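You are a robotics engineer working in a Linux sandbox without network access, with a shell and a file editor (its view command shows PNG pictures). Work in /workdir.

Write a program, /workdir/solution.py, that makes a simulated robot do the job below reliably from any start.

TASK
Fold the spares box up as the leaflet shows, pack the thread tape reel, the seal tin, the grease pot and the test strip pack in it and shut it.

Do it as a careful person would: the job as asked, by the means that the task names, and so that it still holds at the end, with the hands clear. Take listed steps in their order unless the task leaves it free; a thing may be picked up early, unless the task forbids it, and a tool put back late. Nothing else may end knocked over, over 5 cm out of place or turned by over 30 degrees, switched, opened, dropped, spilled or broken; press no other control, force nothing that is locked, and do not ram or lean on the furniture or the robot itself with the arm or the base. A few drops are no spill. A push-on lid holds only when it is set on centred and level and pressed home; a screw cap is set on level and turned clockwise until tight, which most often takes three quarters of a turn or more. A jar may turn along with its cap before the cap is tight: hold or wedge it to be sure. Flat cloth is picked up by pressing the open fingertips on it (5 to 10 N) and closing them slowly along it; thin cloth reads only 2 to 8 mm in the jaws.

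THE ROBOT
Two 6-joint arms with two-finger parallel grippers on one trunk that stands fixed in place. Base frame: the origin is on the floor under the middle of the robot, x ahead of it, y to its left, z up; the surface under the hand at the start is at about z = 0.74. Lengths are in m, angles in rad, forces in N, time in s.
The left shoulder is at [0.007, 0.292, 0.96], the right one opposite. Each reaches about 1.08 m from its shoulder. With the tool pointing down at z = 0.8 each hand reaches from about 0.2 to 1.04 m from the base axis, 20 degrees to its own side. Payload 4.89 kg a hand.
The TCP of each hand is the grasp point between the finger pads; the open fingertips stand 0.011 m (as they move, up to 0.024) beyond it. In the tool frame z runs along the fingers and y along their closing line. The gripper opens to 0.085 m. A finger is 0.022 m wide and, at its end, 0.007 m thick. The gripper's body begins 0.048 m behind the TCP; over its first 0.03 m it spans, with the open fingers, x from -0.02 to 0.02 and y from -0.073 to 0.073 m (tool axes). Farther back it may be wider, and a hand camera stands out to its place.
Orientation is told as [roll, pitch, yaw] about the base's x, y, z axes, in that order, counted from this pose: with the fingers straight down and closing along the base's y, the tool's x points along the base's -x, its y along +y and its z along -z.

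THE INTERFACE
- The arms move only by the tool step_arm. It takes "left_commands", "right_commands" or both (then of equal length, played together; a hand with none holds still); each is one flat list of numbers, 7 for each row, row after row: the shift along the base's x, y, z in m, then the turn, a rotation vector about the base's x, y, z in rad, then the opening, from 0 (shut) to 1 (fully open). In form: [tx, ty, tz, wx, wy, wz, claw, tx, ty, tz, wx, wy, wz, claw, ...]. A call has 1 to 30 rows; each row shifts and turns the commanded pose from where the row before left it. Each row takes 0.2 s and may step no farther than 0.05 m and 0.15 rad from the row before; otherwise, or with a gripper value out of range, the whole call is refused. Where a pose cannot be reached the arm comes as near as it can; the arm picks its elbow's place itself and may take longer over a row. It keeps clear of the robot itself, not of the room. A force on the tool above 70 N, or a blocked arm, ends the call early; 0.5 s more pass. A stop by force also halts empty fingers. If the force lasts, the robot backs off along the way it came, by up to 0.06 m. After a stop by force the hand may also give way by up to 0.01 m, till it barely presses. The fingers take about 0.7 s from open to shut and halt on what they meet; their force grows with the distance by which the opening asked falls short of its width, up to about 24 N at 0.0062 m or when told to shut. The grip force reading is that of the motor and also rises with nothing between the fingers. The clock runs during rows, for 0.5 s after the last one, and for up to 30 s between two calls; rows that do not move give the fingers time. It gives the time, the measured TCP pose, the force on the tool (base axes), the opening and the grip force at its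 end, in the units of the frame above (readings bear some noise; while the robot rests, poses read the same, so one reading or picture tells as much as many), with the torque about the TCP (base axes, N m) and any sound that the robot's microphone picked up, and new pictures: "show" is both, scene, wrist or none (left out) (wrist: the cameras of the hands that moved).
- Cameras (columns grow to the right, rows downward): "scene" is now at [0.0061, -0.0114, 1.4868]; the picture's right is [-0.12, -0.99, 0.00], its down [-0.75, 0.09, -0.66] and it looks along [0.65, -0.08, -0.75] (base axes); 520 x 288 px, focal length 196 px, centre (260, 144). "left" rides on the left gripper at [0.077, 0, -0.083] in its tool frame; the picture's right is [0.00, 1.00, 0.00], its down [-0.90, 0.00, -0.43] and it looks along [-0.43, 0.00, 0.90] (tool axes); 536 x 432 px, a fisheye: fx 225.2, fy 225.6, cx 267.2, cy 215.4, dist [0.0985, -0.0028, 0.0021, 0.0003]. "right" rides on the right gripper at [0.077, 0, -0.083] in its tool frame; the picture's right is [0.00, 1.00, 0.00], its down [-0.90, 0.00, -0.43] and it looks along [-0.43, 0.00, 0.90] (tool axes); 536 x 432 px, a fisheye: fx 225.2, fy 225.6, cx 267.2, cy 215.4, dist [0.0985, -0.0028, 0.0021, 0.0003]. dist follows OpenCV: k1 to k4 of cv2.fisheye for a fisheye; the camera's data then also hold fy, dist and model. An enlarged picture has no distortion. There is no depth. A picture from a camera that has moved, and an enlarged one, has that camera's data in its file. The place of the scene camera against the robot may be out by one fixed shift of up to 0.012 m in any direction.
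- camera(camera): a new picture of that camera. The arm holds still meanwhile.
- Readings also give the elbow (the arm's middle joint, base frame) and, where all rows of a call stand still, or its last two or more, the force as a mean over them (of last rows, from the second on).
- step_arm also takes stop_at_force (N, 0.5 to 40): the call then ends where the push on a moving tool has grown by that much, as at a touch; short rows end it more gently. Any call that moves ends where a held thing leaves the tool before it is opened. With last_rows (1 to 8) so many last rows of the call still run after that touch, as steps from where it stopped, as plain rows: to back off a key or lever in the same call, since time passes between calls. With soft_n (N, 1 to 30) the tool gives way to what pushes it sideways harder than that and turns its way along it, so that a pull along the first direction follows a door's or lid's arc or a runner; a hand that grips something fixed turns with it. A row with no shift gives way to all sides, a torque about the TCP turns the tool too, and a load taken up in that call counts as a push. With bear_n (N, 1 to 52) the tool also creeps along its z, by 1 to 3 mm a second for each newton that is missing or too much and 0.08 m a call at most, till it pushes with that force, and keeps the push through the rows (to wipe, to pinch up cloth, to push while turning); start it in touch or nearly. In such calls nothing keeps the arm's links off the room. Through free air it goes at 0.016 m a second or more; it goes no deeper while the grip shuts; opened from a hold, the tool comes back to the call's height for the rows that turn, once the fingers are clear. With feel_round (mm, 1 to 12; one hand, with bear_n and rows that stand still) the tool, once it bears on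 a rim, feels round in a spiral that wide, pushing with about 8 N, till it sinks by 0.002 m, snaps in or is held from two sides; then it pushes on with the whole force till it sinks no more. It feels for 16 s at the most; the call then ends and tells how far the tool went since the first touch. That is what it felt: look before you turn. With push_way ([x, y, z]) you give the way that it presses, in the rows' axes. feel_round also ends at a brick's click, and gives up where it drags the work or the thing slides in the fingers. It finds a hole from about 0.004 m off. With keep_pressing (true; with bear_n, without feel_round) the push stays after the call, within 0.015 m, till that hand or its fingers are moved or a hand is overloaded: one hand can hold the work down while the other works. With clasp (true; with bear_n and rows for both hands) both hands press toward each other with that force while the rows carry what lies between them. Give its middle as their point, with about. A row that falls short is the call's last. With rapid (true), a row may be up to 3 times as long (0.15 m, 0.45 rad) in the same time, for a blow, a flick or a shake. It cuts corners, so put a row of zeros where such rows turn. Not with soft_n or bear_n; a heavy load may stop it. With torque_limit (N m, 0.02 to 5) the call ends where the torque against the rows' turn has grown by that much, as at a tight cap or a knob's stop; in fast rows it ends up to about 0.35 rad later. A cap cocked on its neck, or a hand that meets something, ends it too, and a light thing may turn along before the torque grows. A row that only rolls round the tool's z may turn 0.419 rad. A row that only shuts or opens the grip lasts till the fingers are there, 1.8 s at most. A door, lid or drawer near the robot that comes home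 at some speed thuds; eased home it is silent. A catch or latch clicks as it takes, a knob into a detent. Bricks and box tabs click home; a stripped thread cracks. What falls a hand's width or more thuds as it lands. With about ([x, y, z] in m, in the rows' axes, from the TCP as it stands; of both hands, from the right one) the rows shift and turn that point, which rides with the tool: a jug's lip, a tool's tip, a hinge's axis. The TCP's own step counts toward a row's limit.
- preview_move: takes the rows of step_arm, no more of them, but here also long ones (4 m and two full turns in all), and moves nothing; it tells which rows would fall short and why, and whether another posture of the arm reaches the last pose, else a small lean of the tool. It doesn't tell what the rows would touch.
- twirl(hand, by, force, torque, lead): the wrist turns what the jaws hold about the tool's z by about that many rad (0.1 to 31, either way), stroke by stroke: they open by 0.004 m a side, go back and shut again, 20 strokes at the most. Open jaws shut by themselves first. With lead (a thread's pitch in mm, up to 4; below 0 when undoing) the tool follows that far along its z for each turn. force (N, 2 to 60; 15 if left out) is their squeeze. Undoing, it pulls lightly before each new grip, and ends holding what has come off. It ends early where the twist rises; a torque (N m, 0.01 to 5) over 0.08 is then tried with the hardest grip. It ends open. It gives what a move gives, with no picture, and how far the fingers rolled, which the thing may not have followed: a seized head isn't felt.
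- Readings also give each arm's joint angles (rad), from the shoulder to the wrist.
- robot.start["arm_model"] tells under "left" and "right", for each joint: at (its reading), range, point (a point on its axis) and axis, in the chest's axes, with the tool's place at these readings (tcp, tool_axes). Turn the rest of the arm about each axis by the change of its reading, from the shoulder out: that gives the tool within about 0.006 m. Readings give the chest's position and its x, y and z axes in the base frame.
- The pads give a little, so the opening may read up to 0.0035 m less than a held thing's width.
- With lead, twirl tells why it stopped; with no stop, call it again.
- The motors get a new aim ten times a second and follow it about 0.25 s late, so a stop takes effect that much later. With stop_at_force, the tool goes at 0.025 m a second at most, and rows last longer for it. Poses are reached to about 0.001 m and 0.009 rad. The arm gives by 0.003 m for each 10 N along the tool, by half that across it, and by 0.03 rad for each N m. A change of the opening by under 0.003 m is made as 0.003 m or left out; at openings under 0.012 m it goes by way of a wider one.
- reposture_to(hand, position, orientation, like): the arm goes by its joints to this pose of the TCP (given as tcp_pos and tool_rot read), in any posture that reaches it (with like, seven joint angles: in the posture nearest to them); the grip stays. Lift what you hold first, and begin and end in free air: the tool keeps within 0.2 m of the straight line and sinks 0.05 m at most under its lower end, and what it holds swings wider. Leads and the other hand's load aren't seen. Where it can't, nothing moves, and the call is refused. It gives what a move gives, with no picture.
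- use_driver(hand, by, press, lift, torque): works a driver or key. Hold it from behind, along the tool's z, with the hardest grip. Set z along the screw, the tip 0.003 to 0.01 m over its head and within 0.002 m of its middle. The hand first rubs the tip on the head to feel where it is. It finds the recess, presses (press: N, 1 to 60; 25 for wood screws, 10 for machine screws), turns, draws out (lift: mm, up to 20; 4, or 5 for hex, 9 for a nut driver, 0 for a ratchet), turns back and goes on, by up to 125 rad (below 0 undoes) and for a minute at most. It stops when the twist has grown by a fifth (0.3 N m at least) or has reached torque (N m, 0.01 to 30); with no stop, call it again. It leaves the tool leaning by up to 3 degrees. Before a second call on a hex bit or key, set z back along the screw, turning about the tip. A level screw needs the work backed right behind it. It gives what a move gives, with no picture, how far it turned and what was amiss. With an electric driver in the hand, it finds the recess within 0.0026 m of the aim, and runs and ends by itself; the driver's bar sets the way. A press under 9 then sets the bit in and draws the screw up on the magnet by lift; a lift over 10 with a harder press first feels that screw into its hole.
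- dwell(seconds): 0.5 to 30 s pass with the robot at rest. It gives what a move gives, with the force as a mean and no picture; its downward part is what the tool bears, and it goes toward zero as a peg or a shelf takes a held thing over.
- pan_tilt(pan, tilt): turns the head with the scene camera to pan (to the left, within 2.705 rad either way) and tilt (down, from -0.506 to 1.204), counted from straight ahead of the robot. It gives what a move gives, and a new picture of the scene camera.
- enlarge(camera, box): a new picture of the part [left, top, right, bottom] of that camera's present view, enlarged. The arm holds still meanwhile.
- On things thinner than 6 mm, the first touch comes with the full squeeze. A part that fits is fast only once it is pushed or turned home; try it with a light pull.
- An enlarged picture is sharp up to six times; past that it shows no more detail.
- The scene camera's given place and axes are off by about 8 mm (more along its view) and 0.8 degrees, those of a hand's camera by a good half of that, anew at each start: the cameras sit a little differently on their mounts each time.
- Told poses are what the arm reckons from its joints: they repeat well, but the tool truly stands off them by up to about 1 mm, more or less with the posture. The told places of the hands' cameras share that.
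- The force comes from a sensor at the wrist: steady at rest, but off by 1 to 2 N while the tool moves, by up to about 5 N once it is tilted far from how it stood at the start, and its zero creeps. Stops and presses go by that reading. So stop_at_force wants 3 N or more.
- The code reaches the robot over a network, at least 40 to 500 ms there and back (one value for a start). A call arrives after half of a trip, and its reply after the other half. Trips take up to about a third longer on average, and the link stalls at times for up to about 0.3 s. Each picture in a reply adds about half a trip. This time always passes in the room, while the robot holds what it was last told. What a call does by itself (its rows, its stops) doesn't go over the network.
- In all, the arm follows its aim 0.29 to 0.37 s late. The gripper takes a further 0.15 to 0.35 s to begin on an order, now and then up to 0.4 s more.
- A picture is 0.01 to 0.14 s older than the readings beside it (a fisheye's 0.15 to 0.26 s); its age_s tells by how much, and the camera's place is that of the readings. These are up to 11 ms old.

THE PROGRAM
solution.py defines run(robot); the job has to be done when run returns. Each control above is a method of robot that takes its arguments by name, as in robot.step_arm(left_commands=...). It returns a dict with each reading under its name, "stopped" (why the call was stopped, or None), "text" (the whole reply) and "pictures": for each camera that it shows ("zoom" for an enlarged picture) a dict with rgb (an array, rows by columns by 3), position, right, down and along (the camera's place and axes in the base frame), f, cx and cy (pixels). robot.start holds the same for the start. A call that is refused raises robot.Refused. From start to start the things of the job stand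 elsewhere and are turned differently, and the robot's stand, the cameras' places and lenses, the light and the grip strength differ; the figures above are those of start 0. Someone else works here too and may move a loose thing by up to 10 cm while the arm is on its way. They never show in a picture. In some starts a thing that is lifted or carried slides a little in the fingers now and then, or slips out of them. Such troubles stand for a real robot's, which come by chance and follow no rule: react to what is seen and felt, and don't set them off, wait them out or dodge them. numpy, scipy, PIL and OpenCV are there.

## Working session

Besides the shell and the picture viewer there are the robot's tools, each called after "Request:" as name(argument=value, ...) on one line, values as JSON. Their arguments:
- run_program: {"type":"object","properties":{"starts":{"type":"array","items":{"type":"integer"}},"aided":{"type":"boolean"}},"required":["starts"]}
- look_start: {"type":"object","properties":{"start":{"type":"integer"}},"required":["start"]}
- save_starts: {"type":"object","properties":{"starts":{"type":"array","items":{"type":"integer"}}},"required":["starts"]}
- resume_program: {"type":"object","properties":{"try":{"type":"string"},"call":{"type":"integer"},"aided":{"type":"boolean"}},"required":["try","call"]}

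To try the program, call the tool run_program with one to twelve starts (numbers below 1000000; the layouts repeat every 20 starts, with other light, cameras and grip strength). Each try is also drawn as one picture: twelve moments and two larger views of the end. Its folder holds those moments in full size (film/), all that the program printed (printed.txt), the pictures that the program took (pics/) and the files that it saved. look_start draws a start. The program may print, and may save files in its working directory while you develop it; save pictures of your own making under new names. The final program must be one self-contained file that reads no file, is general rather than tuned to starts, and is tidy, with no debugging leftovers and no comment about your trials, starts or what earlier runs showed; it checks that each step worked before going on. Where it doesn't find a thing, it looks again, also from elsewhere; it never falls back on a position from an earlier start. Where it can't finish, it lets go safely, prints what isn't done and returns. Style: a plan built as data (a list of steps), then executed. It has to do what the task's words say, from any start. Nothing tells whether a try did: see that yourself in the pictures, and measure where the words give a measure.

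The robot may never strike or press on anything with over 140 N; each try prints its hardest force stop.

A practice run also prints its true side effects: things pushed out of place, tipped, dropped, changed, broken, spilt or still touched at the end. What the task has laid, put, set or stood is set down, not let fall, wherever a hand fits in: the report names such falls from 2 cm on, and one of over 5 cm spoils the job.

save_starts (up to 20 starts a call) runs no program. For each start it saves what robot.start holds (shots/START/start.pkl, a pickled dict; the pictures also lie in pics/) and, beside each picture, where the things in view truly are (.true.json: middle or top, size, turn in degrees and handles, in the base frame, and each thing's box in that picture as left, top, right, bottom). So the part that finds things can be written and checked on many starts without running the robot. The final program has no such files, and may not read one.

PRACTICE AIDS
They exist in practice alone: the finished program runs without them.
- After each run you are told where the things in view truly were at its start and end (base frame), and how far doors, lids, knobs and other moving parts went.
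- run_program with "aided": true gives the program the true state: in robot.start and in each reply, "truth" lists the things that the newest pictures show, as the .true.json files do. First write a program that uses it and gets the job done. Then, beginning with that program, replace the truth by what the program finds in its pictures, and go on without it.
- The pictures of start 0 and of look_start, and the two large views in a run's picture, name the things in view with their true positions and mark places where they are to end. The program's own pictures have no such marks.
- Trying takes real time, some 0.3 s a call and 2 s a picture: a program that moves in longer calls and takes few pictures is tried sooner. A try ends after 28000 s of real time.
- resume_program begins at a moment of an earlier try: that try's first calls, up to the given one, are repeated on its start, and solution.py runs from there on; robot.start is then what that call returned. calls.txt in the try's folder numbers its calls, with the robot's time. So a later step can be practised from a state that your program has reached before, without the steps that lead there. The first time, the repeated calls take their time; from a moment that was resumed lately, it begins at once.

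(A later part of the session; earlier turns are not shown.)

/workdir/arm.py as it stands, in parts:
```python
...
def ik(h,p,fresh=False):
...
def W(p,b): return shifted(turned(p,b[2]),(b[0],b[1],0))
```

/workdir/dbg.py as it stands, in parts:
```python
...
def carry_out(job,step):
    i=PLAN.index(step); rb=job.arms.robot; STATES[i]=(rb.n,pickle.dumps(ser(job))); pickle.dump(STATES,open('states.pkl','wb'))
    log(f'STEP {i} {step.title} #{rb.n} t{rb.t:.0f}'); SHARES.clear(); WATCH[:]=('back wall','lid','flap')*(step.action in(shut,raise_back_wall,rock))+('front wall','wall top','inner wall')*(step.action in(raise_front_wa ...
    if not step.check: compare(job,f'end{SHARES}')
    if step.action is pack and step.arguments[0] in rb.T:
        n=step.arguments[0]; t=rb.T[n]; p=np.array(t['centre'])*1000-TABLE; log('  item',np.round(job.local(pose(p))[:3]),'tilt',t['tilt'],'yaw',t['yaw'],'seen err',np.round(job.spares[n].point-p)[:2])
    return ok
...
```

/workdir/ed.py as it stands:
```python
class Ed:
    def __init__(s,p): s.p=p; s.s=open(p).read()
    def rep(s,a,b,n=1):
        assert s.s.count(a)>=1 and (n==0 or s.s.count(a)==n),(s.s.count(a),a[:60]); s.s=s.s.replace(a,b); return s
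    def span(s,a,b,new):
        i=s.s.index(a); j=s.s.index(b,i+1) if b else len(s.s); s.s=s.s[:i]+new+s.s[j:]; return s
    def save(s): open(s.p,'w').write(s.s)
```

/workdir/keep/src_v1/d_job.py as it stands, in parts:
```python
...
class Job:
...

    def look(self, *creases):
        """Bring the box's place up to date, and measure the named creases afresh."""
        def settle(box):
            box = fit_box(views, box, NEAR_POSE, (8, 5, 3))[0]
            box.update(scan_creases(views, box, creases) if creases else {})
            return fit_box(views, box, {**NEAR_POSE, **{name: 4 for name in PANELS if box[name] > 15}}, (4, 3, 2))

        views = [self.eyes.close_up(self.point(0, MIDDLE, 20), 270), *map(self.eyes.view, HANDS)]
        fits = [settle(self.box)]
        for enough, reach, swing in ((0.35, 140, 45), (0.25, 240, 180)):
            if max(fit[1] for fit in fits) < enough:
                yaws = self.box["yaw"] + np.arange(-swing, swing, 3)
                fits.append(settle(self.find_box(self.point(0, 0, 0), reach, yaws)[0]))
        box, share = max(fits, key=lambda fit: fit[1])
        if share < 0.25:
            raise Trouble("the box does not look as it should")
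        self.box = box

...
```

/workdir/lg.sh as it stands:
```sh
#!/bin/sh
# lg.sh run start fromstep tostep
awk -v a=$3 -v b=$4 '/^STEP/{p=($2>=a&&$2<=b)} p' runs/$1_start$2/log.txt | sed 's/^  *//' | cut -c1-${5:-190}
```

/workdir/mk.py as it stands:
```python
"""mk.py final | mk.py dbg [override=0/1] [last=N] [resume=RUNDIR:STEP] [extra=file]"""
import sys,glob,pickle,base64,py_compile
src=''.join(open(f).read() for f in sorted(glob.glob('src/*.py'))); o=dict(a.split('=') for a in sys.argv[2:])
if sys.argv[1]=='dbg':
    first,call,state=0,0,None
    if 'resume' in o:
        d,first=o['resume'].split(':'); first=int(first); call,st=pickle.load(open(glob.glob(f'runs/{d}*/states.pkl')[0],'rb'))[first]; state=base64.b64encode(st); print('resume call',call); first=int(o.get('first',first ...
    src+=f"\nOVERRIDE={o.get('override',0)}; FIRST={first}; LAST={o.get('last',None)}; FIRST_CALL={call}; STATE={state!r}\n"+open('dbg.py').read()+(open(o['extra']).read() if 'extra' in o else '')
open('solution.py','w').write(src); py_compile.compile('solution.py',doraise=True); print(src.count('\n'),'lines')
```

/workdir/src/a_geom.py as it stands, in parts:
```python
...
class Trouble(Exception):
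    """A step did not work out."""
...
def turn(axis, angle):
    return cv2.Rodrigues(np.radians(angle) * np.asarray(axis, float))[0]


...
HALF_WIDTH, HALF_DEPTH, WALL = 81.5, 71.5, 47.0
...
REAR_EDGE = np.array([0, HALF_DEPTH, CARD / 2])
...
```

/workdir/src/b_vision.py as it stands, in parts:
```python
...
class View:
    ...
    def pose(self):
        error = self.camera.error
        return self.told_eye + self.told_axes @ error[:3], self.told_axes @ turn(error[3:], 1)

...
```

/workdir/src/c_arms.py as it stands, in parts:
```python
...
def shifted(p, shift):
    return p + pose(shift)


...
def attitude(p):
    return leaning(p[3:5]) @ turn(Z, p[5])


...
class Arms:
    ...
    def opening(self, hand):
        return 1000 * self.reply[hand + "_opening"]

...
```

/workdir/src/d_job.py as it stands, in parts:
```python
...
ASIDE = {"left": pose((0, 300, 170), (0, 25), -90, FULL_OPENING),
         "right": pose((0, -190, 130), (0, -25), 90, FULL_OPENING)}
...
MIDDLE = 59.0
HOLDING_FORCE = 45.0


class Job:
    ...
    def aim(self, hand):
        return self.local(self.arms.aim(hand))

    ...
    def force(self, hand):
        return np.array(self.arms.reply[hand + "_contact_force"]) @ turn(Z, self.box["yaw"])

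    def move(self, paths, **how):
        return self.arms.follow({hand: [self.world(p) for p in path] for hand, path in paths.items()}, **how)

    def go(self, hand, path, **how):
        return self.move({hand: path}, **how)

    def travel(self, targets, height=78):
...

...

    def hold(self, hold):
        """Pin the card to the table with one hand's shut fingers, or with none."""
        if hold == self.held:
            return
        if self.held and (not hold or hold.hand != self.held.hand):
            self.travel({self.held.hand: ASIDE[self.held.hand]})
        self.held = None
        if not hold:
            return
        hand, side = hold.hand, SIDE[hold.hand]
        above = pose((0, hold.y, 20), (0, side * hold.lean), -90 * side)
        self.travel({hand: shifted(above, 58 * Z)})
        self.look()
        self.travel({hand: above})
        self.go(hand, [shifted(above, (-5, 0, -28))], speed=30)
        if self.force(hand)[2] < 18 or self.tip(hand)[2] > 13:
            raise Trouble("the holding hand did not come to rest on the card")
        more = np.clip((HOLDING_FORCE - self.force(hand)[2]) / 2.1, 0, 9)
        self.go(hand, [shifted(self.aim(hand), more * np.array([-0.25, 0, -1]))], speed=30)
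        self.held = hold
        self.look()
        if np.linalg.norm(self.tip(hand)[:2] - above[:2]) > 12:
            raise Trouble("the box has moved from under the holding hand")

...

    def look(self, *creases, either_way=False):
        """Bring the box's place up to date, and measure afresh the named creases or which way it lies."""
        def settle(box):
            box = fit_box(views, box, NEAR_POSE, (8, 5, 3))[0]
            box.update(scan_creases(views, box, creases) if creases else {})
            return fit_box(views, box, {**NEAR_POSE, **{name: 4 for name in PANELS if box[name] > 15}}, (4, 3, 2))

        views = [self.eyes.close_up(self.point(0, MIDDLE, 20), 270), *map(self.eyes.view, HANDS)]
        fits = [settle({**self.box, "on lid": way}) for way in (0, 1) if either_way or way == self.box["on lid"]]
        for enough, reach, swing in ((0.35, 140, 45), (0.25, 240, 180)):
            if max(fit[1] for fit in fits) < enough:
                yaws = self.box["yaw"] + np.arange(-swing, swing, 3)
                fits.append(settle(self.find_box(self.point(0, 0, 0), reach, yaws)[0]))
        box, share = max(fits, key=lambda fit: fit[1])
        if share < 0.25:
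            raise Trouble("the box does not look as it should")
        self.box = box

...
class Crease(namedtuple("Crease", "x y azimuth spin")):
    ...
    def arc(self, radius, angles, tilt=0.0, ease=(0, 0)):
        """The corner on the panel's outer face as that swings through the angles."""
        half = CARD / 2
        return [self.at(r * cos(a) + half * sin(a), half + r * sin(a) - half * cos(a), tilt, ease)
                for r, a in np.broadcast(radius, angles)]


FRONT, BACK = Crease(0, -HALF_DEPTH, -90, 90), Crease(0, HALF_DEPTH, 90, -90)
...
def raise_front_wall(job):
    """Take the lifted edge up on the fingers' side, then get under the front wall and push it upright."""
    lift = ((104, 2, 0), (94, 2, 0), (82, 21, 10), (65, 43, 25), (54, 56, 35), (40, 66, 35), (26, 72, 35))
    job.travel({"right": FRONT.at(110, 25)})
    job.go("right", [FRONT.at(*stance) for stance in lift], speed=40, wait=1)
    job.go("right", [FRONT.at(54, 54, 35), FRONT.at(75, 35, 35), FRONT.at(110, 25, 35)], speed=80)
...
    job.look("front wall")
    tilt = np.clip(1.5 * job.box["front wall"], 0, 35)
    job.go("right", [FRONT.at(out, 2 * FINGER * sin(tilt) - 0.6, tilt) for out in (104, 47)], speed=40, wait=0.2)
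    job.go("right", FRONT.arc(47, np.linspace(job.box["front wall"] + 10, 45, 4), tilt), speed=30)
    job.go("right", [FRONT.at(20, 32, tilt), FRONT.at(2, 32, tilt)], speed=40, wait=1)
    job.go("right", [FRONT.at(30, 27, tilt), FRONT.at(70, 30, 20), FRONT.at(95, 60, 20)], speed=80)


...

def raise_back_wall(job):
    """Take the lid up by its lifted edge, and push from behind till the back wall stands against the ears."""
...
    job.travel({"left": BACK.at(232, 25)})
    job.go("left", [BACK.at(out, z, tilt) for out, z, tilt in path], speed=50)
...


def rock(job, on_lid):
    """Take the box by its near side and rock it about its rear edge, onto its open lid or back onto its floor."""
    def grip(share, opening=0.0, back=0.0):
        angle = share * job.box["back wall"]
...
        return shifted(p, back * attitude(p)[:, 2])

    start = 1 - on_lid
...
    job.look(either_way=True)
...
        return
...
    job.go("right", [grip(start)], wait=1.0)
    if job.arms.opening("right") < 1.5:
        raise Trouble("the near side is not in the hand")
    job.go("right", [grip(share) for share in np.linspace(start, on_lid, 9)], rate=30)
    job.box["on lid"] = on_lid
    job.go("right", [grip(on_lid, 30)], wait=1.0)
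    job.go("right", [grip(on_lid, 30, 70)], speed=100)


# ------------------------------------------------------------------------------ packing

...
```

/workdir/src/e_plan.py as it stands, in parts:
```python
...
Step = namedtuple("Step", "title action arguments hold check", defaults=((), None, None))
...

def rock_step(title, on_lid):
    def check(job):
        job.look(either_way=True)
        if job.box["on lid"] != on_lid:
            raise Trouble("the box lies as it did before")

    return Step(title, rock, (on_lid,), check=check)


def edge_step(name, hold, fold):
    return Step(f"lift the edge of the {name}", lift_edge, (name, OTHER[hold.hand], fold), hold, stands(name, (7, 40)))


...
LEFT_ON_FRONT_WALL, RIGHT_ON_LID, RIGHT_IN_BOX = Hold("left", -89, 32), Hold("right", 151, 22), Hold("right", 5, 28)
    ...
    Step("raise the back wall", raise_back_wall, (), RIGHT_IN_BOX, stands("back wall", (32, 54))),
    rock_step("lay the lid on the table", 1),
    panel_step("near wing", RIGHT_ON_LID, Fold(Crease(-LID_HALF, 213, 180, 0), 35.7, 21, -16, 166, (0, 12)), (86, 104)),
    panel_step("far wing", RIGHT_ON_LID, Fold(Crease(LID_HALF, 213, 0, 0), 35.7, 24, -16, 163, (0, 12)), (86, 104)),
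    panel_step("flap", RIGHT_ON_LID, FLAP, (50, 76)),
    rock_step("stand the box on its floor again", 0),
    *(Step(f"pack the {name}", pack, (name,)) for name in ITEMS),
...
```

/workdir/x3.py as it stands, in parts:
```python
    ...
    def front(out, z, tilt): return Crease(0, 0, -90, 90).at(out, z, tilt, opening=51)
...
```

View /tmp/a.png

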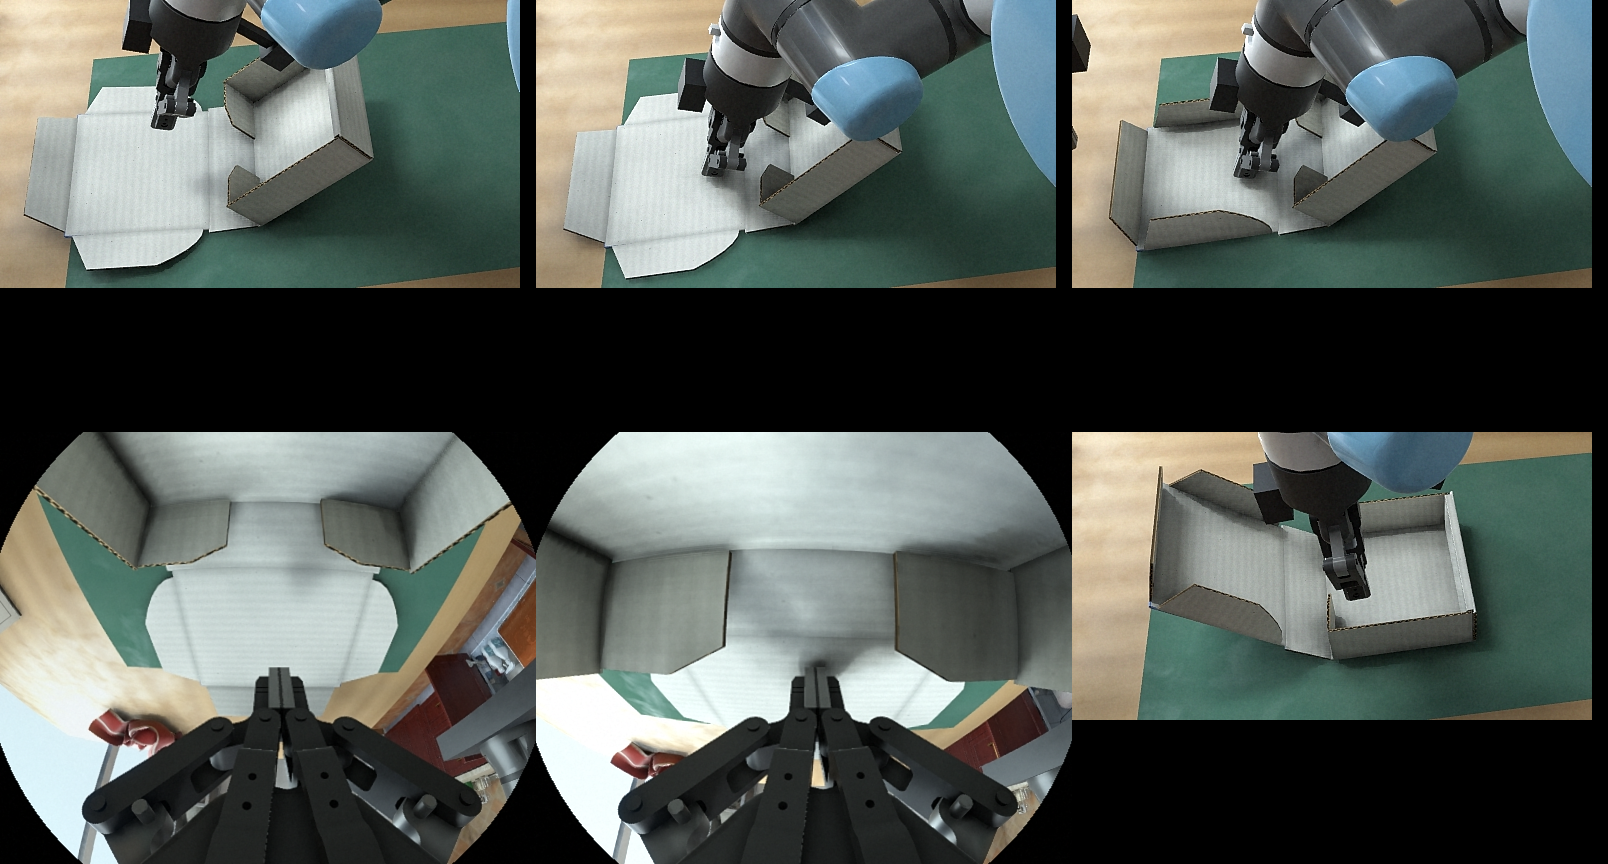

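```bash
cd /workdir && cat > /tmp/edit4.py <<'E'
from ed import Ed
e=Ed('src/d_job.py')
e.span('    def travel(','    def hold(','''    def travel(self, targets, height=78):
        """Take hands up, across and down to their targets; the right one clears a rocked box's raised front."""
        def raised(hand, p):
            level, way = (160, Z + 0.3 * Y) if hand == "right" and self.box["on lid"] else (height, Z)
            return shifted(p, max(level - p[2], 0) * way)

        self.move({hand: [raised(hand, self.aim(hand)), raised(hand, p), p] for hand, p in targets.items()})

''').rep('ROCKED_HEIGHT = 160.0\n','')
e.rep('''    job.go("left", BACK.arc((145, 130, 110, 90, 75), (55, 68, 80, 86, 91), 35), speed=120, wait=3)
    job.go("left", BACK.arc((110, 145, 160, 220), (75, 55, 33, 30), 35), speed=150)
''','''    job.go("left", BACK.arc((145, 110, 75, 50, 44, 44), (46, 54, 62, 70, 80, 92), 35), speed=80, wait=4)
    job.go("left", BACK.arc((46, 50, 70, 120, 220), (70, 50, 25, 30, 30), 35), speed=120)
''')
e.rep('''path = ((225, 2, 0), (213, 2, 0), (206, 14, 0), (197, 40, 10), (181, 74, 25), (161, 107, 35))''','''path = ((225, 2, 0), (213, 2, 0), (207, 14, 10), (197, 40, 25), (182, 70, 35), (158, 100, 35))''')
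e.rep('''    start = 1 - on_lid
    job.travel({"left": ASIDE["left"]})
    job.travel({"right": grip(start, 30, 50)})
    job.look()
    job.travel({"right": grip(start, 30, 50)})
    job.go("right", [grip(start, 30)], speed=60)
''','''    start = 1 - on_lid
    job.travel({"left": ASIDE["left"], "right": grip(start, 30, 70)})
    job.look(either_way=True)
    if job.box["on lid"] == on_lid:
        return
    job.go("right", [grip(start, 30, 50), grip(start, 30)], speed=60)
''')
e.rep('''    job.box.update({"front wall": 30, "inner wall": 25})
    job.look("front wall")''','''    job.box["front wall"] = 30
    job.look("front wall")''')
e.rep('''    job.box.update({"front wall": 45, "inner wall": 45})
    job.look("inner wall")
''','')
e.save()
E
PYTHONPATH=. python3 /tmp/edit4.py && python3 mk.py dbg resume=057_start409:14
```

```text
resume call 196
1300 lines
```

Request:
resume_program(try="057_start409", call=196, aided=true)

```text
start 409: the program ran to its end; ended at 544 s after 114 calls; force stops 1, the hardest at 129 N; side effects: none; picture: runs/058_start409/film.png
truly, at the start (base frame, m): spares box middle [0.627, 0.001, 0.741], turned 0.0 degrees; thread tape reel middle [0.667, -0.489, 0.752], turned 63.0 degrees; spares box inside top [0.627, 0.002, 0.743], turned 0.0 degrees; seal tin middle [0.709, -0.404, 0.753], turned 63.0 degrees; grease pot middle [0.577, -0.445, 0.753], turned 63.0 degrees; test strip pack middle [0.615, -0.357, 0.752], turned 63.0 degrees; spares box left side middle [0.522, 0.001, 0.741], turned to -0.0 degrees (shut 90.0, open 0.0); spares box left back ear middle [0.523, 0.096, 0.741], turned to 0.0 degrees (shut 90.0, open 0.0); spares box back wall middle [0.628, 0.096, 0.741], turned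 to -0.0 degrees (shut 90.0, open 0.0); spares box left front ear middle [0.522, -0.096, 0.741], turned to -0.0 degrees (shut 90.0, open 0.0); spares box front wall middle [0.627, -0.095, 0.741], turned to -0.0 degrees (shut 90.0, open 0.0); spares box wall top middle [0.627, -0.121, 0.741], turned to -0.0 degrees (shut 90.0, open 0.0); spares box inner wall middle [0.626, -0.148, 0.741], turned to 0.0 degrees (shut 90.0, open 0.0); spares box right side middle [0.732, 0.0, 0.741], turned to -0.0 degrees (shut 90.0, open 0.0); spares box left lid wing middle [0.533, 0.189, 0.741], turned to 0.0 degrees (shut 90.0, open 0.0); spares box lid middle [0.628, 0.186, 0.741], turned to 0.0 degrees (shut 90.0, open 0.0)
truly, at the end (base frame, m): spares box middle [0.625, -0.001, 0.741], turned 0.0 degrees; thread tape reel middle [0.667, -0.489, 0.752], turned 63.0 degrees; spares box inside top [0.625, 0.0, 0.743], turned 0.0 degrees; seal tin middle [0.709, -0.404, 0.753], turned 63.0 degrees; grease pot middle [0.577, -0.445, 0.753], turned 63.0 degrees; test strip pack middle [0.615, -0.357, 0.752], turned 63.0 degrees; spares box lid flap middle [0.626, 0.15, 0.899], turned to -38.6 degrees (shut 90.0, open 0.0); spares box wall top middle [0.625, -0.07, 0.788], turned to 93.3 degrees (shut 90.0, open 0.0); spares box front wall middle [0.625, -0.073, 0.765], turned to 89.4 degrees (shut 90.0, open 0.0); spares box inner wall middle [0.625, -0.066, 0.765], turned to 85.8 degrees (shut 90.0, open 0.0); spares box lid middle [0.626, 0.126, 0.821], turned to 64.6 degrees (shut 90.0, open 0.0); spares box left lid wing middle [0.531, 0.127, 0.823], turned to 0.2 degrees (shut 90.0, open 0.0); spares box right lid wing middle [0.72, 0.126, 0.823], turned to 0.2 degrees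 (shut 90.0, open 0.0); spares box right side middle [0.707, -0.002, 0.765], turned to 89.7 degrees (shut 90.0, open 0.0); spares box left side middle [0.543, -0.001, 0.765], turned to 89.7 degrees (shut 90.0, open 0.0); goods tray middle [0.627, -0.413, 0.745], turned 63.0 degrees
truly, parts that move: spares box left side turns from 90 (shut) to 0 (open) degrees: -0 at the start, -0 to 89.8 on the way, 89.7 at the end; spares box left back ear turns from 90 (shut) to 0 (open) degrees: 0 at the start, 0 to 93.5 on the way, 93.4 at the end; spares box back wall turns from 90 (shut) to 0 (open) degrees: -0 at the start, -0.8 to 57.7 on the way, 16.3 at the end; spares box left front ear turns from 90 (shut) to 0 (open) degrees: -0 at the start, -0 to 94.1 on the way, 89.6 at the end; spares box front wall turns from 90 (shut) to 0 (open) degrees: -0 at the start, -0 to 90.6 on the way, 89.4 at the end; spares box wall top turns from 90 (shut) to 0 (open) degrees: -0 at the start, -0.1 to 95 on the way, 93.3 at the end; spares box inner wall turns from 90 (shut) to 0 (open) degrees: 0 at the start, 0 to 124.1 on the way, 85.8 at the end; spares box right side turns from 90 (shut) to 0 (open) degrees: -0 at the start, -0 to 89.8 on the way, 89.7 at the end
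raise the back wall: stopped in row 12 (left hand): the force on the tool passed its limit at 129 N (the readings are from after the stop); the commanded pose is now the measured one
raise the back wall: the back wall stands at 20 degrees
raise the back wall: the back wall stands at 20 degrees
raise the back wall: the back wall stands at 20 degrees
FAILED raise the back wall
```

```bash
cd /workdir; ./lg.sh 058 409 14 14 | head -20; P=runs/058_start409/pics; ls $P | grep zoom.png | tail -9
```

```text
STEP 14 raise the back wall #197 t0
#198 box-2,1 BW=-0 LID=0 FL=21
look[0.62, 0.63] #201 at 618 1 1 tilt 0/0 err 0.2 -0.8 0.1 LS=90 RS=90 LFE=90 RFE=90 LBE=94 RBE=91 FW=89 WT=93 IW=86 FL=21
#202 box-0,1 BW=-0 LID=0 FL=21
#203 R[-3.2,4.8,7.0] F[-1,-2,32] o0.0 box-0,1 BW=0 LID=-0 FL=21
#204 R[-3.2,4.8,6.9] F[-2,-3,46] o0.0 box-0,1 BW=0 LID=-0 FL=21
look[0.52, 0.55] #207 at 618 1 1 tilt 0/0 err 0.2 -0.9 0.1 LFE~86 RFE~86
#208 box-0,1 BW=0 LID=-0 FL=21
#209 box-0,1 BW=21 LID=14 FL=25
| 210 stopped in row 12 (left hand): the force on the tool passed its limit at 129 N (the readings are from after the stop); the commanded pose is now the measured on
#210 L[1.4,128.8,73.1] F[0,2,3] o0.0 box1,-1 BW=58 LID=2 FL=8
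#211 box1,-1 BW=56 LID=4 FL=9
#212 box1,-1 BW=55 LID=5 FL=16
#213 box1,-1 BW=19 LID=-1 FL=17
#214 R[-1.3,4.3,7.8] F[-3,-2,6] o0.0 box2,-1 BW=19 LID=-1 FL=17
#215 box2,-1 BW=19 LID=-1 FL=17
#216 box2,-1 BW=19 LID=-1 FL=17
look[0.36, 0.6] #219 at 620 -1 1 tilt 0/0 err 0.1 -0.7 0.1 LFE~83 BW=19 FL=17
#220 box-0,1 BW=19 LID=-1 FL=17
look[0.56, 0.6] #223 at 620 -1 1 tilt 0/0 err -0.0 -0.1 0.0
322_zoom.png
324_zoom.png
327_zoom.png
331_zoom.png
334_zoom.png
341_zoom.png
344_zoom.png
352_zoom.png
355_zoom.png
```

```bash
cd /workdir && cat > /tmp/edit5.py <<'E'
from ed import Ed
e=Ed('src/d_job.py')
e.span('def raise_back_wall','def rock','''def raise_back_wall(job):
    """Take the lid up by its lifted edge, then push from behind till the back wall stands against the ears."""
    stances = ((213, 0, 0), (207, 4, 5), (201, 11, 20), (195, 21, 35), (188, 33, 35), (155, 55, 35), (135, 77, 35))
    lift = [BACK.arc(radius, [angle], tilt)[0] for radius, angle, tilt in stances if angle > job.box["back wall"] - 12]
    job.travel({"left": shifted(lift[0], (0, 20, 20))})
    job.go("left", [shifted(lift[0], 12 * Y), *lift], speed=60)
    if job.go("left", BACK.arc((90, 44, 44), (82, 83, 92), 35), speed=25, wait=3, stop_at_force=22):
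        raise Trouble("the lid caught on something")
    job.go("left", BACK.arc((60, 110, 145, 160, 235), (80, 75, 55, 33, 30), 35), speed=120)


''')
e.save()
E
PYTHONPATH=. python3 /tmp/edit5.py && python3 mk.py dbg resume=057_start409:14
```

```text
resume call 196
1302 lines
```

Request:
resume_program(try="057_start409", call=196, aided=true)

```text
start 409: the program ran to its end; ended at 837 s after 275 calls; force stops 0; side effects: none; picture: runs/059_start409/film.png
truly, at the start (base frame, m): spares box middle [0.627, 0.001, 0.741], turned 0.0 degrees; thread tape reel middle [0.667, -0.489, 0.752], turned 63.0 degrees; spares box inside top [0.627, 0.002, 0.743], turned 0.0 degrees; seal tin middle [0.709, -0.404, 0.753], turned 63.0 degrees; grease pot middle [0.577, -0.445, 0.753], turned 63.0 degrees; test strip pack middle [0.615, -0.357, 0.752], turned 63.0 degrees; spares box left side middle [0.522, 0.001, 0.741], turned to -0.0 degrees (shut 90.0, open 0.0); spares box left back ear middle [0.523, 0.096, 0.741], turned to 0.0 degrees (shut 90.0, open 0.0); spares box back wall middle [0.628, 0.096, 0.741], turned to -0.0 degrees (shut 90.0, open 0.0); spares box left front ear middle [0.522, -0.096, 0.741], turned to -0.0 degrees (shut 90.0, open 0.0); spares box front wall middle [0.627, -0.095, 0.741], turned to -0.0 degrees (shut 90.0, open 0.0); spares box wall top middle [0.627, -0.121, 0.741], turned to -0.0 degrees (shut 90.0, open 0.0); spares box inner wall middle [0.626, -0.148, 0.741], turned to 0.0 degrees (shut 90.0, open 0.0); spares box right side middle [0.732, 0.0, 0.741], turned to -0.0 degrees (shut 90.0, open 0.0); spares box left lid wing middle [0.533, 0.189, 0.741], turned to 0.0 degrees (shut 90.0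, open 0.0); spares box lid middle [0.628, 0.186, 0.741], turned to 0.0 degrees (shut 90.0, open 0.0)
truly, at the end (base frame, m): spares box middle [0.609, 0.002, 0.741], turned 2.0 degrees; spares box wall top middle [0.611, -0.066, 0.788], turned to 93.1 degrees (shut 90.0, open 0.0); spares box front wall middle [0.611, -0.069, 0.765], turned to 89.4 degrees (shut 90.0, open 0.0); spares box inner wall middle [0.611, -0.062, 0.765], turned to 86.1 degrees (shut 90.0, open 0.0); spares box lid flap middle [0.611, -0.058, 0.766], turned to 85.7 degrees (shut 90.0, open 0.0); spares box lid middle [0.609, 0.009, 0.787], turned to 94.0 degrees (shut 90.0, open 0.0); spares box left lid wing middle [0.533, 0.004, 0.769], turned to 95.7 degrees (shut 90.0, open 0.0); spares box right side middle [0.69, 0.005, 0.765], turned to 89.7 degrees (shut 90.0, open 0.0); spares box left side middle [0.527, 0.0, 0.765], turned to 90.1 degrees (shut 90.0, open 0.0); goods tray middle [0.627, -0.413, 0.745], turned 63.0 degrees; spares box back wall middle [0.606, 0.075, 0.765], turned to 87.5 degrees (shut 90.0, open 0.0); red tea towel middle [0.836, 0.476, 0.762], its own corners [[0.876, 0.458, 0.741], [0.931, 0.389, 0.784], [0.776, 0.451, 0.741], [0.836, 0.593, 0.741]], 21% lying open; box leaflet middle [1.005, -0.048, 0.873], turned -89.0 degrees
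truly, parts that move: spares box left side turns from 90 (shut) to 0 (open) degrees: -0 at the start, -0 to 90.1 on the way, 90.1 at the end; spares box left back ear turns from 90 (shut) to 0 (open) degrees: 0 at the start, 0 to 93.8 on the way, 93.8 at the end; spares box back wall turns from 90 (shut) to 0 (open) degrees: -0 at the start, -0.1 to 90.7 on the way, 87.5 at the end; spares box left front ear turns from 90 (shut) to 0 (open) degrees: -0 at the start, -0 to -0 on the way, -0 at the end; spares box front wall turns from 90 (shut) to 0 (open) degrees: -0 at the start, -0 to 90.5 on the way, 89.4 at the end; spares box wall top turns from 90 (shut) to 0 (open) degrees: -0 at the start, -0 to 93.4 on the way, 93.1 at the end; spares box inner wall turns from 90 (shut) to 0 (open) degrees: 0 at the start, 0 to 86.1 on the way, 86.1 at the end; spares box right side turns from 90 (shut) to 0 (open) degrees: -0 at the start, -0 to 89.8 on the way, 89.7 at the end
lay the lid on the table: the box lies as it did before
lay the lid on the table: the box lies as it did before
pack the seal tin: the fingers came down on something by the seal tin
done 830
```

```bash
cd /workdir; ./lg.sh 059 409 14 19 | tail -n +8 | grep -v "^#[0-9]* L\[-*1[0-9][0-9]\.[0-9],19"; ./lg.sh 059 409 25 25
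```

```text
#208 box-0,1 BW=0 LID=-0 FL=21
#209 box-0,1 BW=67 LID=16 FL=23
#211 L[-0.2,81.3,41.9] F[-1,3,7] o0.0 box-0,1 BW=91 LID=5 FL=23
#212 box-0,1 BW=43 LID=5 FL=22
look[0.39, 0.42] #215 at 618 1 1 tilt 0/0 err 0.4 0.5 -0.0 BW=43 LID=5(0)
STEP 15 lay the lid on the table #215 t381
#216 box-2,-1 BW=43 LID=5 FL=22
#217 box-2,-1 BW=43 LID=5 FL=22
look[0.35, 0.49, 0.07, 0.08] #220 at 616 0 1 tilt 0/0 err 0.0 1.0 0.0
#221 box-0,-1 BW=43 FL=22
#222 R[-82.8,-2.6,27.3] F[0,0,-1] o2.9 box-2,0 BW=43 FL=22
#223 R[-82.4,36.3,73.1] F[1,-1,1] o2.9 box-1,20 BW=42 FL=22
#224 box-1,-2 BW=42 LID=5 FL=22
#225 box-1,-2 BW=42 LID=5 FL=22
look[0.53, 0.58, 0.09, 0.1] #228 at 615 -1 1 tilt 0/0 err -1.1 1.3 0.5
#229 box1,-1 BW=42 LID=5 FL=22
#230 box1,-1 BW=42 LID=5 FL=22
#231 box1,-1 LID=5 FL=22
#232 box1,-1 LID=5 FL=22
#233 box1,-1 LID=5 FL=22
#234 box1,-1 LID=5 FL=22
look[0.49, 0.52, 0.04, 0.05] #237 at 615 -1 1 tilt 0/0 err -0.6 0.8 0.5 BW~44
#238 box1,-1 BW=42 LID=5 FL=22
look[0.49, 0.56, 0.06, 0.08] #241 at 615 -1 1 tilt 0/0 err -1.3 1.7 0.4 BW=42(45)
#242 box1,-2 BW=42 FL=22
#243 R[-83.0,-3.2,28.1] F[-1,0,0] o2.9 box-2,-1 BW=41 FL=22
#244 R[-83.1,36.8,73.9] F[1,-1,0] o2.9 box-2,19 BW=43 FL=22
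#245 box-1,-3 BW=42 LID=5 FL=22
#246 box-1,-3 BW=42 LID=5 FL=22
look[0.54, 0.62, 0.07, 0.1] #249 at 613 -2 1 tilt 0/0 err -0.8 0.8 0.9 FL=22(30)
#250 box1,-1 BW=42 LID=5 FL=22
#251 box1,-1 BW=42 LID=5 FL=22
#252 box1,-1 LID=5 FL=22
#253 box1,-1 LID=5 FL=22
#254 box1,-1 LID=5 FL=22
#255 box1,-1 LID=5 FL=22
look[0.55, 0.6, 0.04, 0.06] #258 at 613 -2 1 tilt 0/0 err -0.6 0.4 0.7 FL=22(31)
#259 box1,-0 BW=42 LID=5 FL=22
look[0.53, 0.59, 0.07, 0.08] #262 at 613 -2 1 tilt 0/0 err -0.9 1.0 0.7 FL=22(32)
#263 box1,-1 BW=42 FL=22
#264 R[-82.7,-3.7,28.1] F[-1,0,-1] o2.9 box-1,0 BW=42 FL=22
#265 R[-83.1,35.4,73.7] F[1,-1,1] o2.9 box-2,20 BW=42 FL=22
#266 box-2,17 BW=41 FL=22
#267 box-2,17 BW=41 FL=22
look[0.13, 0.13, 0.31, 0.51] #270 at 611 -0 2 tilt 41/1 err -0.6 -1.2 0.0 FL=22(33)
STEP 16 fold the near wing #270 t468
look[0.41, 0.44] #274 at 611 -0 2 tilt 41/1 err -0.2 -1.2 -0.0 IW=86(93) FL=22(33)
#276 R[-3.1,151.3,6.1] F[1,-2,24] o0.0
#277 R[-3.1,151.2,6.0] F[2,-4,41] o0.0
look[0.41, 0.48] #280 at 611 -0 2 tilt 42/1 err 0.2 -0.7 0.2 IW=86(93) FL=22(33)
look[0.39, 0.44] #292 at 611 0 1 tilt 42/1 err -0.2 -0.5 0.9 LW=23 FL=22(32)
#294 L[-62.9,212.5,9.8] F[0,-1,3] o0.0
look[0.44, 0.45] #298 at 611 -0 1 tilt 42/1 err -0.3 -0.5 1.0 LW=96 FL=22(31)
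STEP 17 fold the far wing #298 t517
look[0.52, 0.55] #310 at 610 -0 2 tilt 42/1 err 0.2 -1.1 0.6 IW~93 RW=20
#312 L[64.9,213.6,11.7] F[3,-1,2] o0.0
look[0.48, 0.57] #316 at 610 1 2 tilt 42/1 err 0.4 -2.0 0.8 RFE=90(79) IW=86(92) RW=94 FL=22(30)
STEP 18 fold the flap #316 t552
#319 L[-1.0,254.2,27.4] F[-2,3,0] o0.0
look[0.44, 0.46] #323 at 610 2 2 tilt 42/1 err 0.8 -2.2 0.7 RFE=90(79) FL=64
STEP 19 stand the box on its floor again #323 t570
#324 box-1,5 BW=37 LID=3 FL=62
#325 box-1,5 BW=37 LID=3 FL=62
look[0.38, 0.6, 0.11, 0.13] #328 at 609 5 2 tilt 0/0 err -0.3 0.2 0.3 RFE~80 BW=37
look[0.56, 0.58, 0.1, 0.13] #331 at 609 5 2 tilt 0/0 err -0.2 1.1 0.2
STEP 25 shut the lid #445 t772
#446 box0,-2 LID=3 FL=62
look[0.5, 0.56] #449 at 609 4 2 tilt 0/0 err -0.6 1.7 0.1 WT=93(101) IW=86(93) LW=96
#450 box1,-1 BW=37 LID=3 FL=62
#451 box1,-1 BW=88 LID=8 FL=62
#452 L[-0.5,37.5,65.2] F[0,2,3] o0.0 box1,-2 BW=91 LID=64 FL=62
#453 box0,-3 BW=91 LID=64 FL=62
look[0.4, 0.51] #456 at 609 3 2 tilt 0/0 err -0.7 0.5 0.3 BW=91 LID=64
#457 R[0.3,-58.5,76.8] F[1,-4,2] o51.2g0 box1,-1 BW=90 LID=64 FL=119
#458 L[-0.2,36.5,60.1] F[-1,1,11] o0.0 R[0.2,-65.3,49.8] F[2,-2,-1] o51.5g0 box1,-1 BW=91 LID=76 FL=115
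#459 box1,-1 BW=91 LID=84 FL=95
#460 L[-0.2,35.3,53.7] F[1,0,4] o0.0 box1,-1 BW=91 LID=91 FL=89
#461 box1,-1 BW=91 LID=91 FL=89
#462 box1,-2 BW=91 LID=92 FL=89
#464 box1,-2 BW=89 LID=93 FL=87
#465 box1,-2 BW=88 LID=94 FL=86
#466 box1,-2 LID=94 FL=86
#467 box1,-2 LID=94 FL=86
look[0.41, 0.6] #470 at 609 2 2 tilt 0/0 err -0.8 1.2 -0.0 WT=93(101) BW=88 LID=94 FL=86
```

```bash
cd /workdir; cat > /tmp/edit6.py <<'E'
from ed import Ed
e=Ed('src/d_job.py')
e.rep('''        """Pin the card to the table with one hand's shut fingers, or with none."""
''','''        """Pin the card to the table with one hand's shut fingers, or with none.

        A raised lid is led down on an arc, which rocks the box back about its rear edge.
        """
''')
e.span('        above = pose((0, hold.y, 20)','        if self.force(hand)[2] < 18','''        above = pose((0, hold.y, 20), (0, side * hold.lean), -90 * side)
        slope = self.box["back wall"] if hold.y > HALF_DEPTH and not self.box["on lid"] else 0
        arc = [shifted(above, (turn(X, a) - np.eye(3)) @ (above[:3] - REAR_EDGE)) for a in (*np.arange(slope, 0, -10), 0)]
        self.travel({hand: shifted(arc[0], 58 * Z)})
        self.look()
        self.travel({hand: arc[0]})
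        self.go(hand, [*arc[1:], shifted(above, (-5, 0, -28))], speed=30)
        self.box["on lid"] = self.box["on lid"] or slope > 0
''')
e.rep('''    def look(self, *creases, either_way=False):
        """Bring the box's place up to date, and measure afresh the named creases or which way it lies."""''','''    def look(self, *creases):
        """Bring the box's place up to date, and measure the named creases afresh."""''')
e.rep('''        fits = [settle({**self.box, "on lid": way}) for way in (0, 1) if either_way or way == self.box["on lid"]]
''','''        fits = [settle(self.box)]
        if fits[0][1] < 0.35 and 20 < self.box["back wall"] < 65:
            fits.append(settle({**self.box, "on lid": not self.box["on lid"]}))
''')
e.rep('''(80, 75, 55, 33, 30), 35), speed=120)''','''(80, 75, 55, 33, 30), 35) + [ASIDE["left"]], speed=120)''')
e.span('def rock','# ------------------------------------------------------------------------------ packing','''def stand_up(job):
    """Ease off the lid, take the box by its near side and rock it forward onto its floor."""
    def grip(share, opening=0.0, back=0.0):
        angle = share * job.box["back wall"]
        p = pose(REAR_EDGE + turn(X, -angle) @ (-HALF_WIDTH, -75, 26), (0, angle - 35), 90, opening)
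        return shifted(p, back * attitude(p)[:, 2])

    job.go("right", [shifted(job.aim("right"), (7, 0, 35))], speed=12)
    job.held = None
    job.travel({"left": ASIDE["left"], "right": grip(1, 30, 70)})
    job.look()
    if job.box["on lid"]:
        job.go("right", [grip(1, 30, 50), grip(1, 30)], speed=60)
        job.go("right", [grip(1)], wait=1.0)
        if job.arms.opening("right") < 1.5:
            raise Trouble("the near side is not in the hand")
        job.go("right", [grip(share) for share in np.linspace(1, 0, 9)], rate=30)
        job.box["on lid"] = False
        job.go("right", [grip(0, 30)], wait=1.0)
        job.go("right", [grip(0, 30, 70)], speed=100)


def check_standing(job):
    job.look()
    if job.box["on lid"]:
        raise Trouble("the box still lies on its lid")


''')
e.save()
e=Ed('src/e_plan.py')
e.span('def rock_step','def edge_step','')
e.rep('    rock_step("lay the lid on the table", 1),\n','')
e.rep('rock_step("stand the box on its floor again", 0)','Step("stand the box on its floor again", stand_up, (), RIGHT_ON_LID, check_standing)')
e.save()
Ed('dbg.py').rep('raise_back_wall,rock','raise_back_wall,stand_up').save()
E
PYTHONPATH=. python3 /tmp/edit6.py && python3 mock.py | sed -n 7,18p | cut -c1-170; python3 mk.py dbg
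```

```text
9 lift the edge of the i (14.0, 'w3', 'block') (5.0, 'block', 'palm') (0.55, 2) (0.63, 2)
10 raise the front wall (69.0, 'block', 'w3') (51.0, 'block', 'block') (0.55, 2) (0.47, 2)
11 bend the wall top over (95.0, 'w3', 'block') (76.0, 'block', 'block') (0.55, 2) (0.56, 2)
12 roll the inner wall do (23.0, 'w2', 'w2') (6.0, 'finger', 'finger') (0.51, 2) (0.3, 2)
13 lift the edge of the f (87.0, 'block', 'w3') (65.0, 'block', 'block') (0.48, 2) (0.59, 2)
14 raise the back wall (104.0, 'finger', 'w3') (73.0, 'finger', 'finger') (0.48, 2) (0.64, 2)
15 fold the near wing (38.0, 'finger', 'w3') (14.0, 'finger', 'palm') (0.19, 2) (0.64, 2)
16 fold the far wing (14.0, 'finger', 'w3') (3.0, 'finger', 'block') (0.25, 2) (0.67, 2)
17 fold the flap (54.0, 'block', 'w3') (34.0, 'block', 'block') (0.48, 2) (0.67, 2)
18 stand the box on its f (54.0, 'w3', 'block') (47.0, 'block', 'finger') (0.54, 2) (-1.73, 2)
19 pack the seal tin (275.0, 'finger', 'w3') (257.0, 'finger', 'block') (0.68, 2) (-1.87, 2)
20 pack the test strip pa (269.0, 'block', 'w2') (238.0, 'finger', 'finger') (0.68, 2) (-1.24, 2)
1306 lines
```

```bash
cd /workdir && for f in runs/05[0134]_*/log.txt; do grep -A1 "^STEP 12" $f | grep -o "at [0-9]* [-0-9]* [-0-9]*"; done | sort | tr '\n' ';'; cat > t14.py <<'E'
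exec(open('arm.py').read())
BS=[(510,125,5),(620,125,-5),(700,60,-5),(700,125,5),(700,125,-5)]
def m(p): return [round(float(ik('right',W(p,b),True)[3][0]),2) for b in BS]
print(m(pose((0,193,160),(0,-22),90)))
for y,l in ((-75,35),(-75,41),(-90,41)):
  for ang in (43,48):
    p=pose(REAR_EDGE+turn(X,-ang)@(-HALF_WIDTH,y,26),(0,ang-l),90,0); p=shifted(p,70*attitude(p)[:,2]); p=shifted(p,(160-p[2])*(Z+.3*Y)); print(y,l,ang,m(p),m((p+pose((0,193,160),(0,-22),90))/2))
E
echo; python3 t14.py
```

```text
at 542 87 0;at 547 65 0;at 554 47 0;at 582 126 -1;at 599 71 -4;at 601 56 1;at 608 53 -1;at 617 90 -1;at 621 4 1;at 621 71 1;at 622 65 -2;at 622 69 4;at 623 2 0;at 625 50 0;at 625 51 0;at 627 45 -4;at 628 12 1;at 634 126 2;at 634 71 -1;at 667 64 1;at 672 -4 0;at 678 -7 1;at 680 6 1;at 683 12 1;
[1.11, 0.69, 0.61, 0.28, -1.0]
-75 35 43 [1.29, 0.93, 0.91, 0.77, 0.62] [1.21, 0.83, 0.78, 0.58, 0.44]
-75 35 48 [1.17, 0.75, 0.75, 0.6, 0.35] [1.14, 0.73, 0.69, 0.47, 0.25]
-75 41 43 [1.37, 1.08, 1.05, 0.91, 0.82] [1.27, 0.91, 0.86, 0.67, 0.57]
-75 41 48 [1.29, 0.93, 0.92, 0.77, 0.63] [1.21, 0.83, 0.79, 0.58, 0.44]
-90 41 43 [1.37, 1.13, 1.1, 0.96, 0.88] [1.29, 0.94, 0.89, 0.7, 0.61]
-90 41 48 [1.31, 0.99, 0.97, 0.82, 0.7] [1.23, 0.86, 0.82, 0.61, 0.49]
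```

```bash
cd /workdir && cat > /tmp/edit7.py <<'E'
from ed import Ed
e=Ed('src/d_job.py')
e.span('    def travel(','    def hold(','''    def travel(self, targets, height=78):
        """Take hands straight up, across and straight down to their targets."""
        def raised(p):
            return shifted(p, max(height - p[2], 0) * Z)

        if self.box["on lid"] and "right" in targets:
            height = OVER_ROCKED_BOX
        self.move({hand: [raised(self.aim(hand)), raised(p), p] for hand, p in targets.items()})

''').rep('HOLDING_FORCE = 45.0\n','HOLDING_FORCE = 45.0\nOVER_ROCKED_BOX = 148.0\n')
e.rep('''[shifted(job.aim("right"), (7, 0, 35))], speed=12)''','''[shifted(job.aim("right"), shift) for shift in ((7, 0, 35), (7, 14, 40))], speed=12)''')
e.save()
E
PYTHONPATH=. python3 /tmp/edit7.py && python3 mock.py | sed -n 16,17p | cut -c1-170; python3 mk.py dbg
```

```text
18 stand the box on its f (80.0, 'w3', 'block') (62.0, 'block', 'block') (0.54, 2) (0.41, 2)
19 pack the seal tin (275.0, 'finger', 'w3') (257.0, 'finger', 'block') (0.68, 2) (0.38, 2)
1308 lines
```

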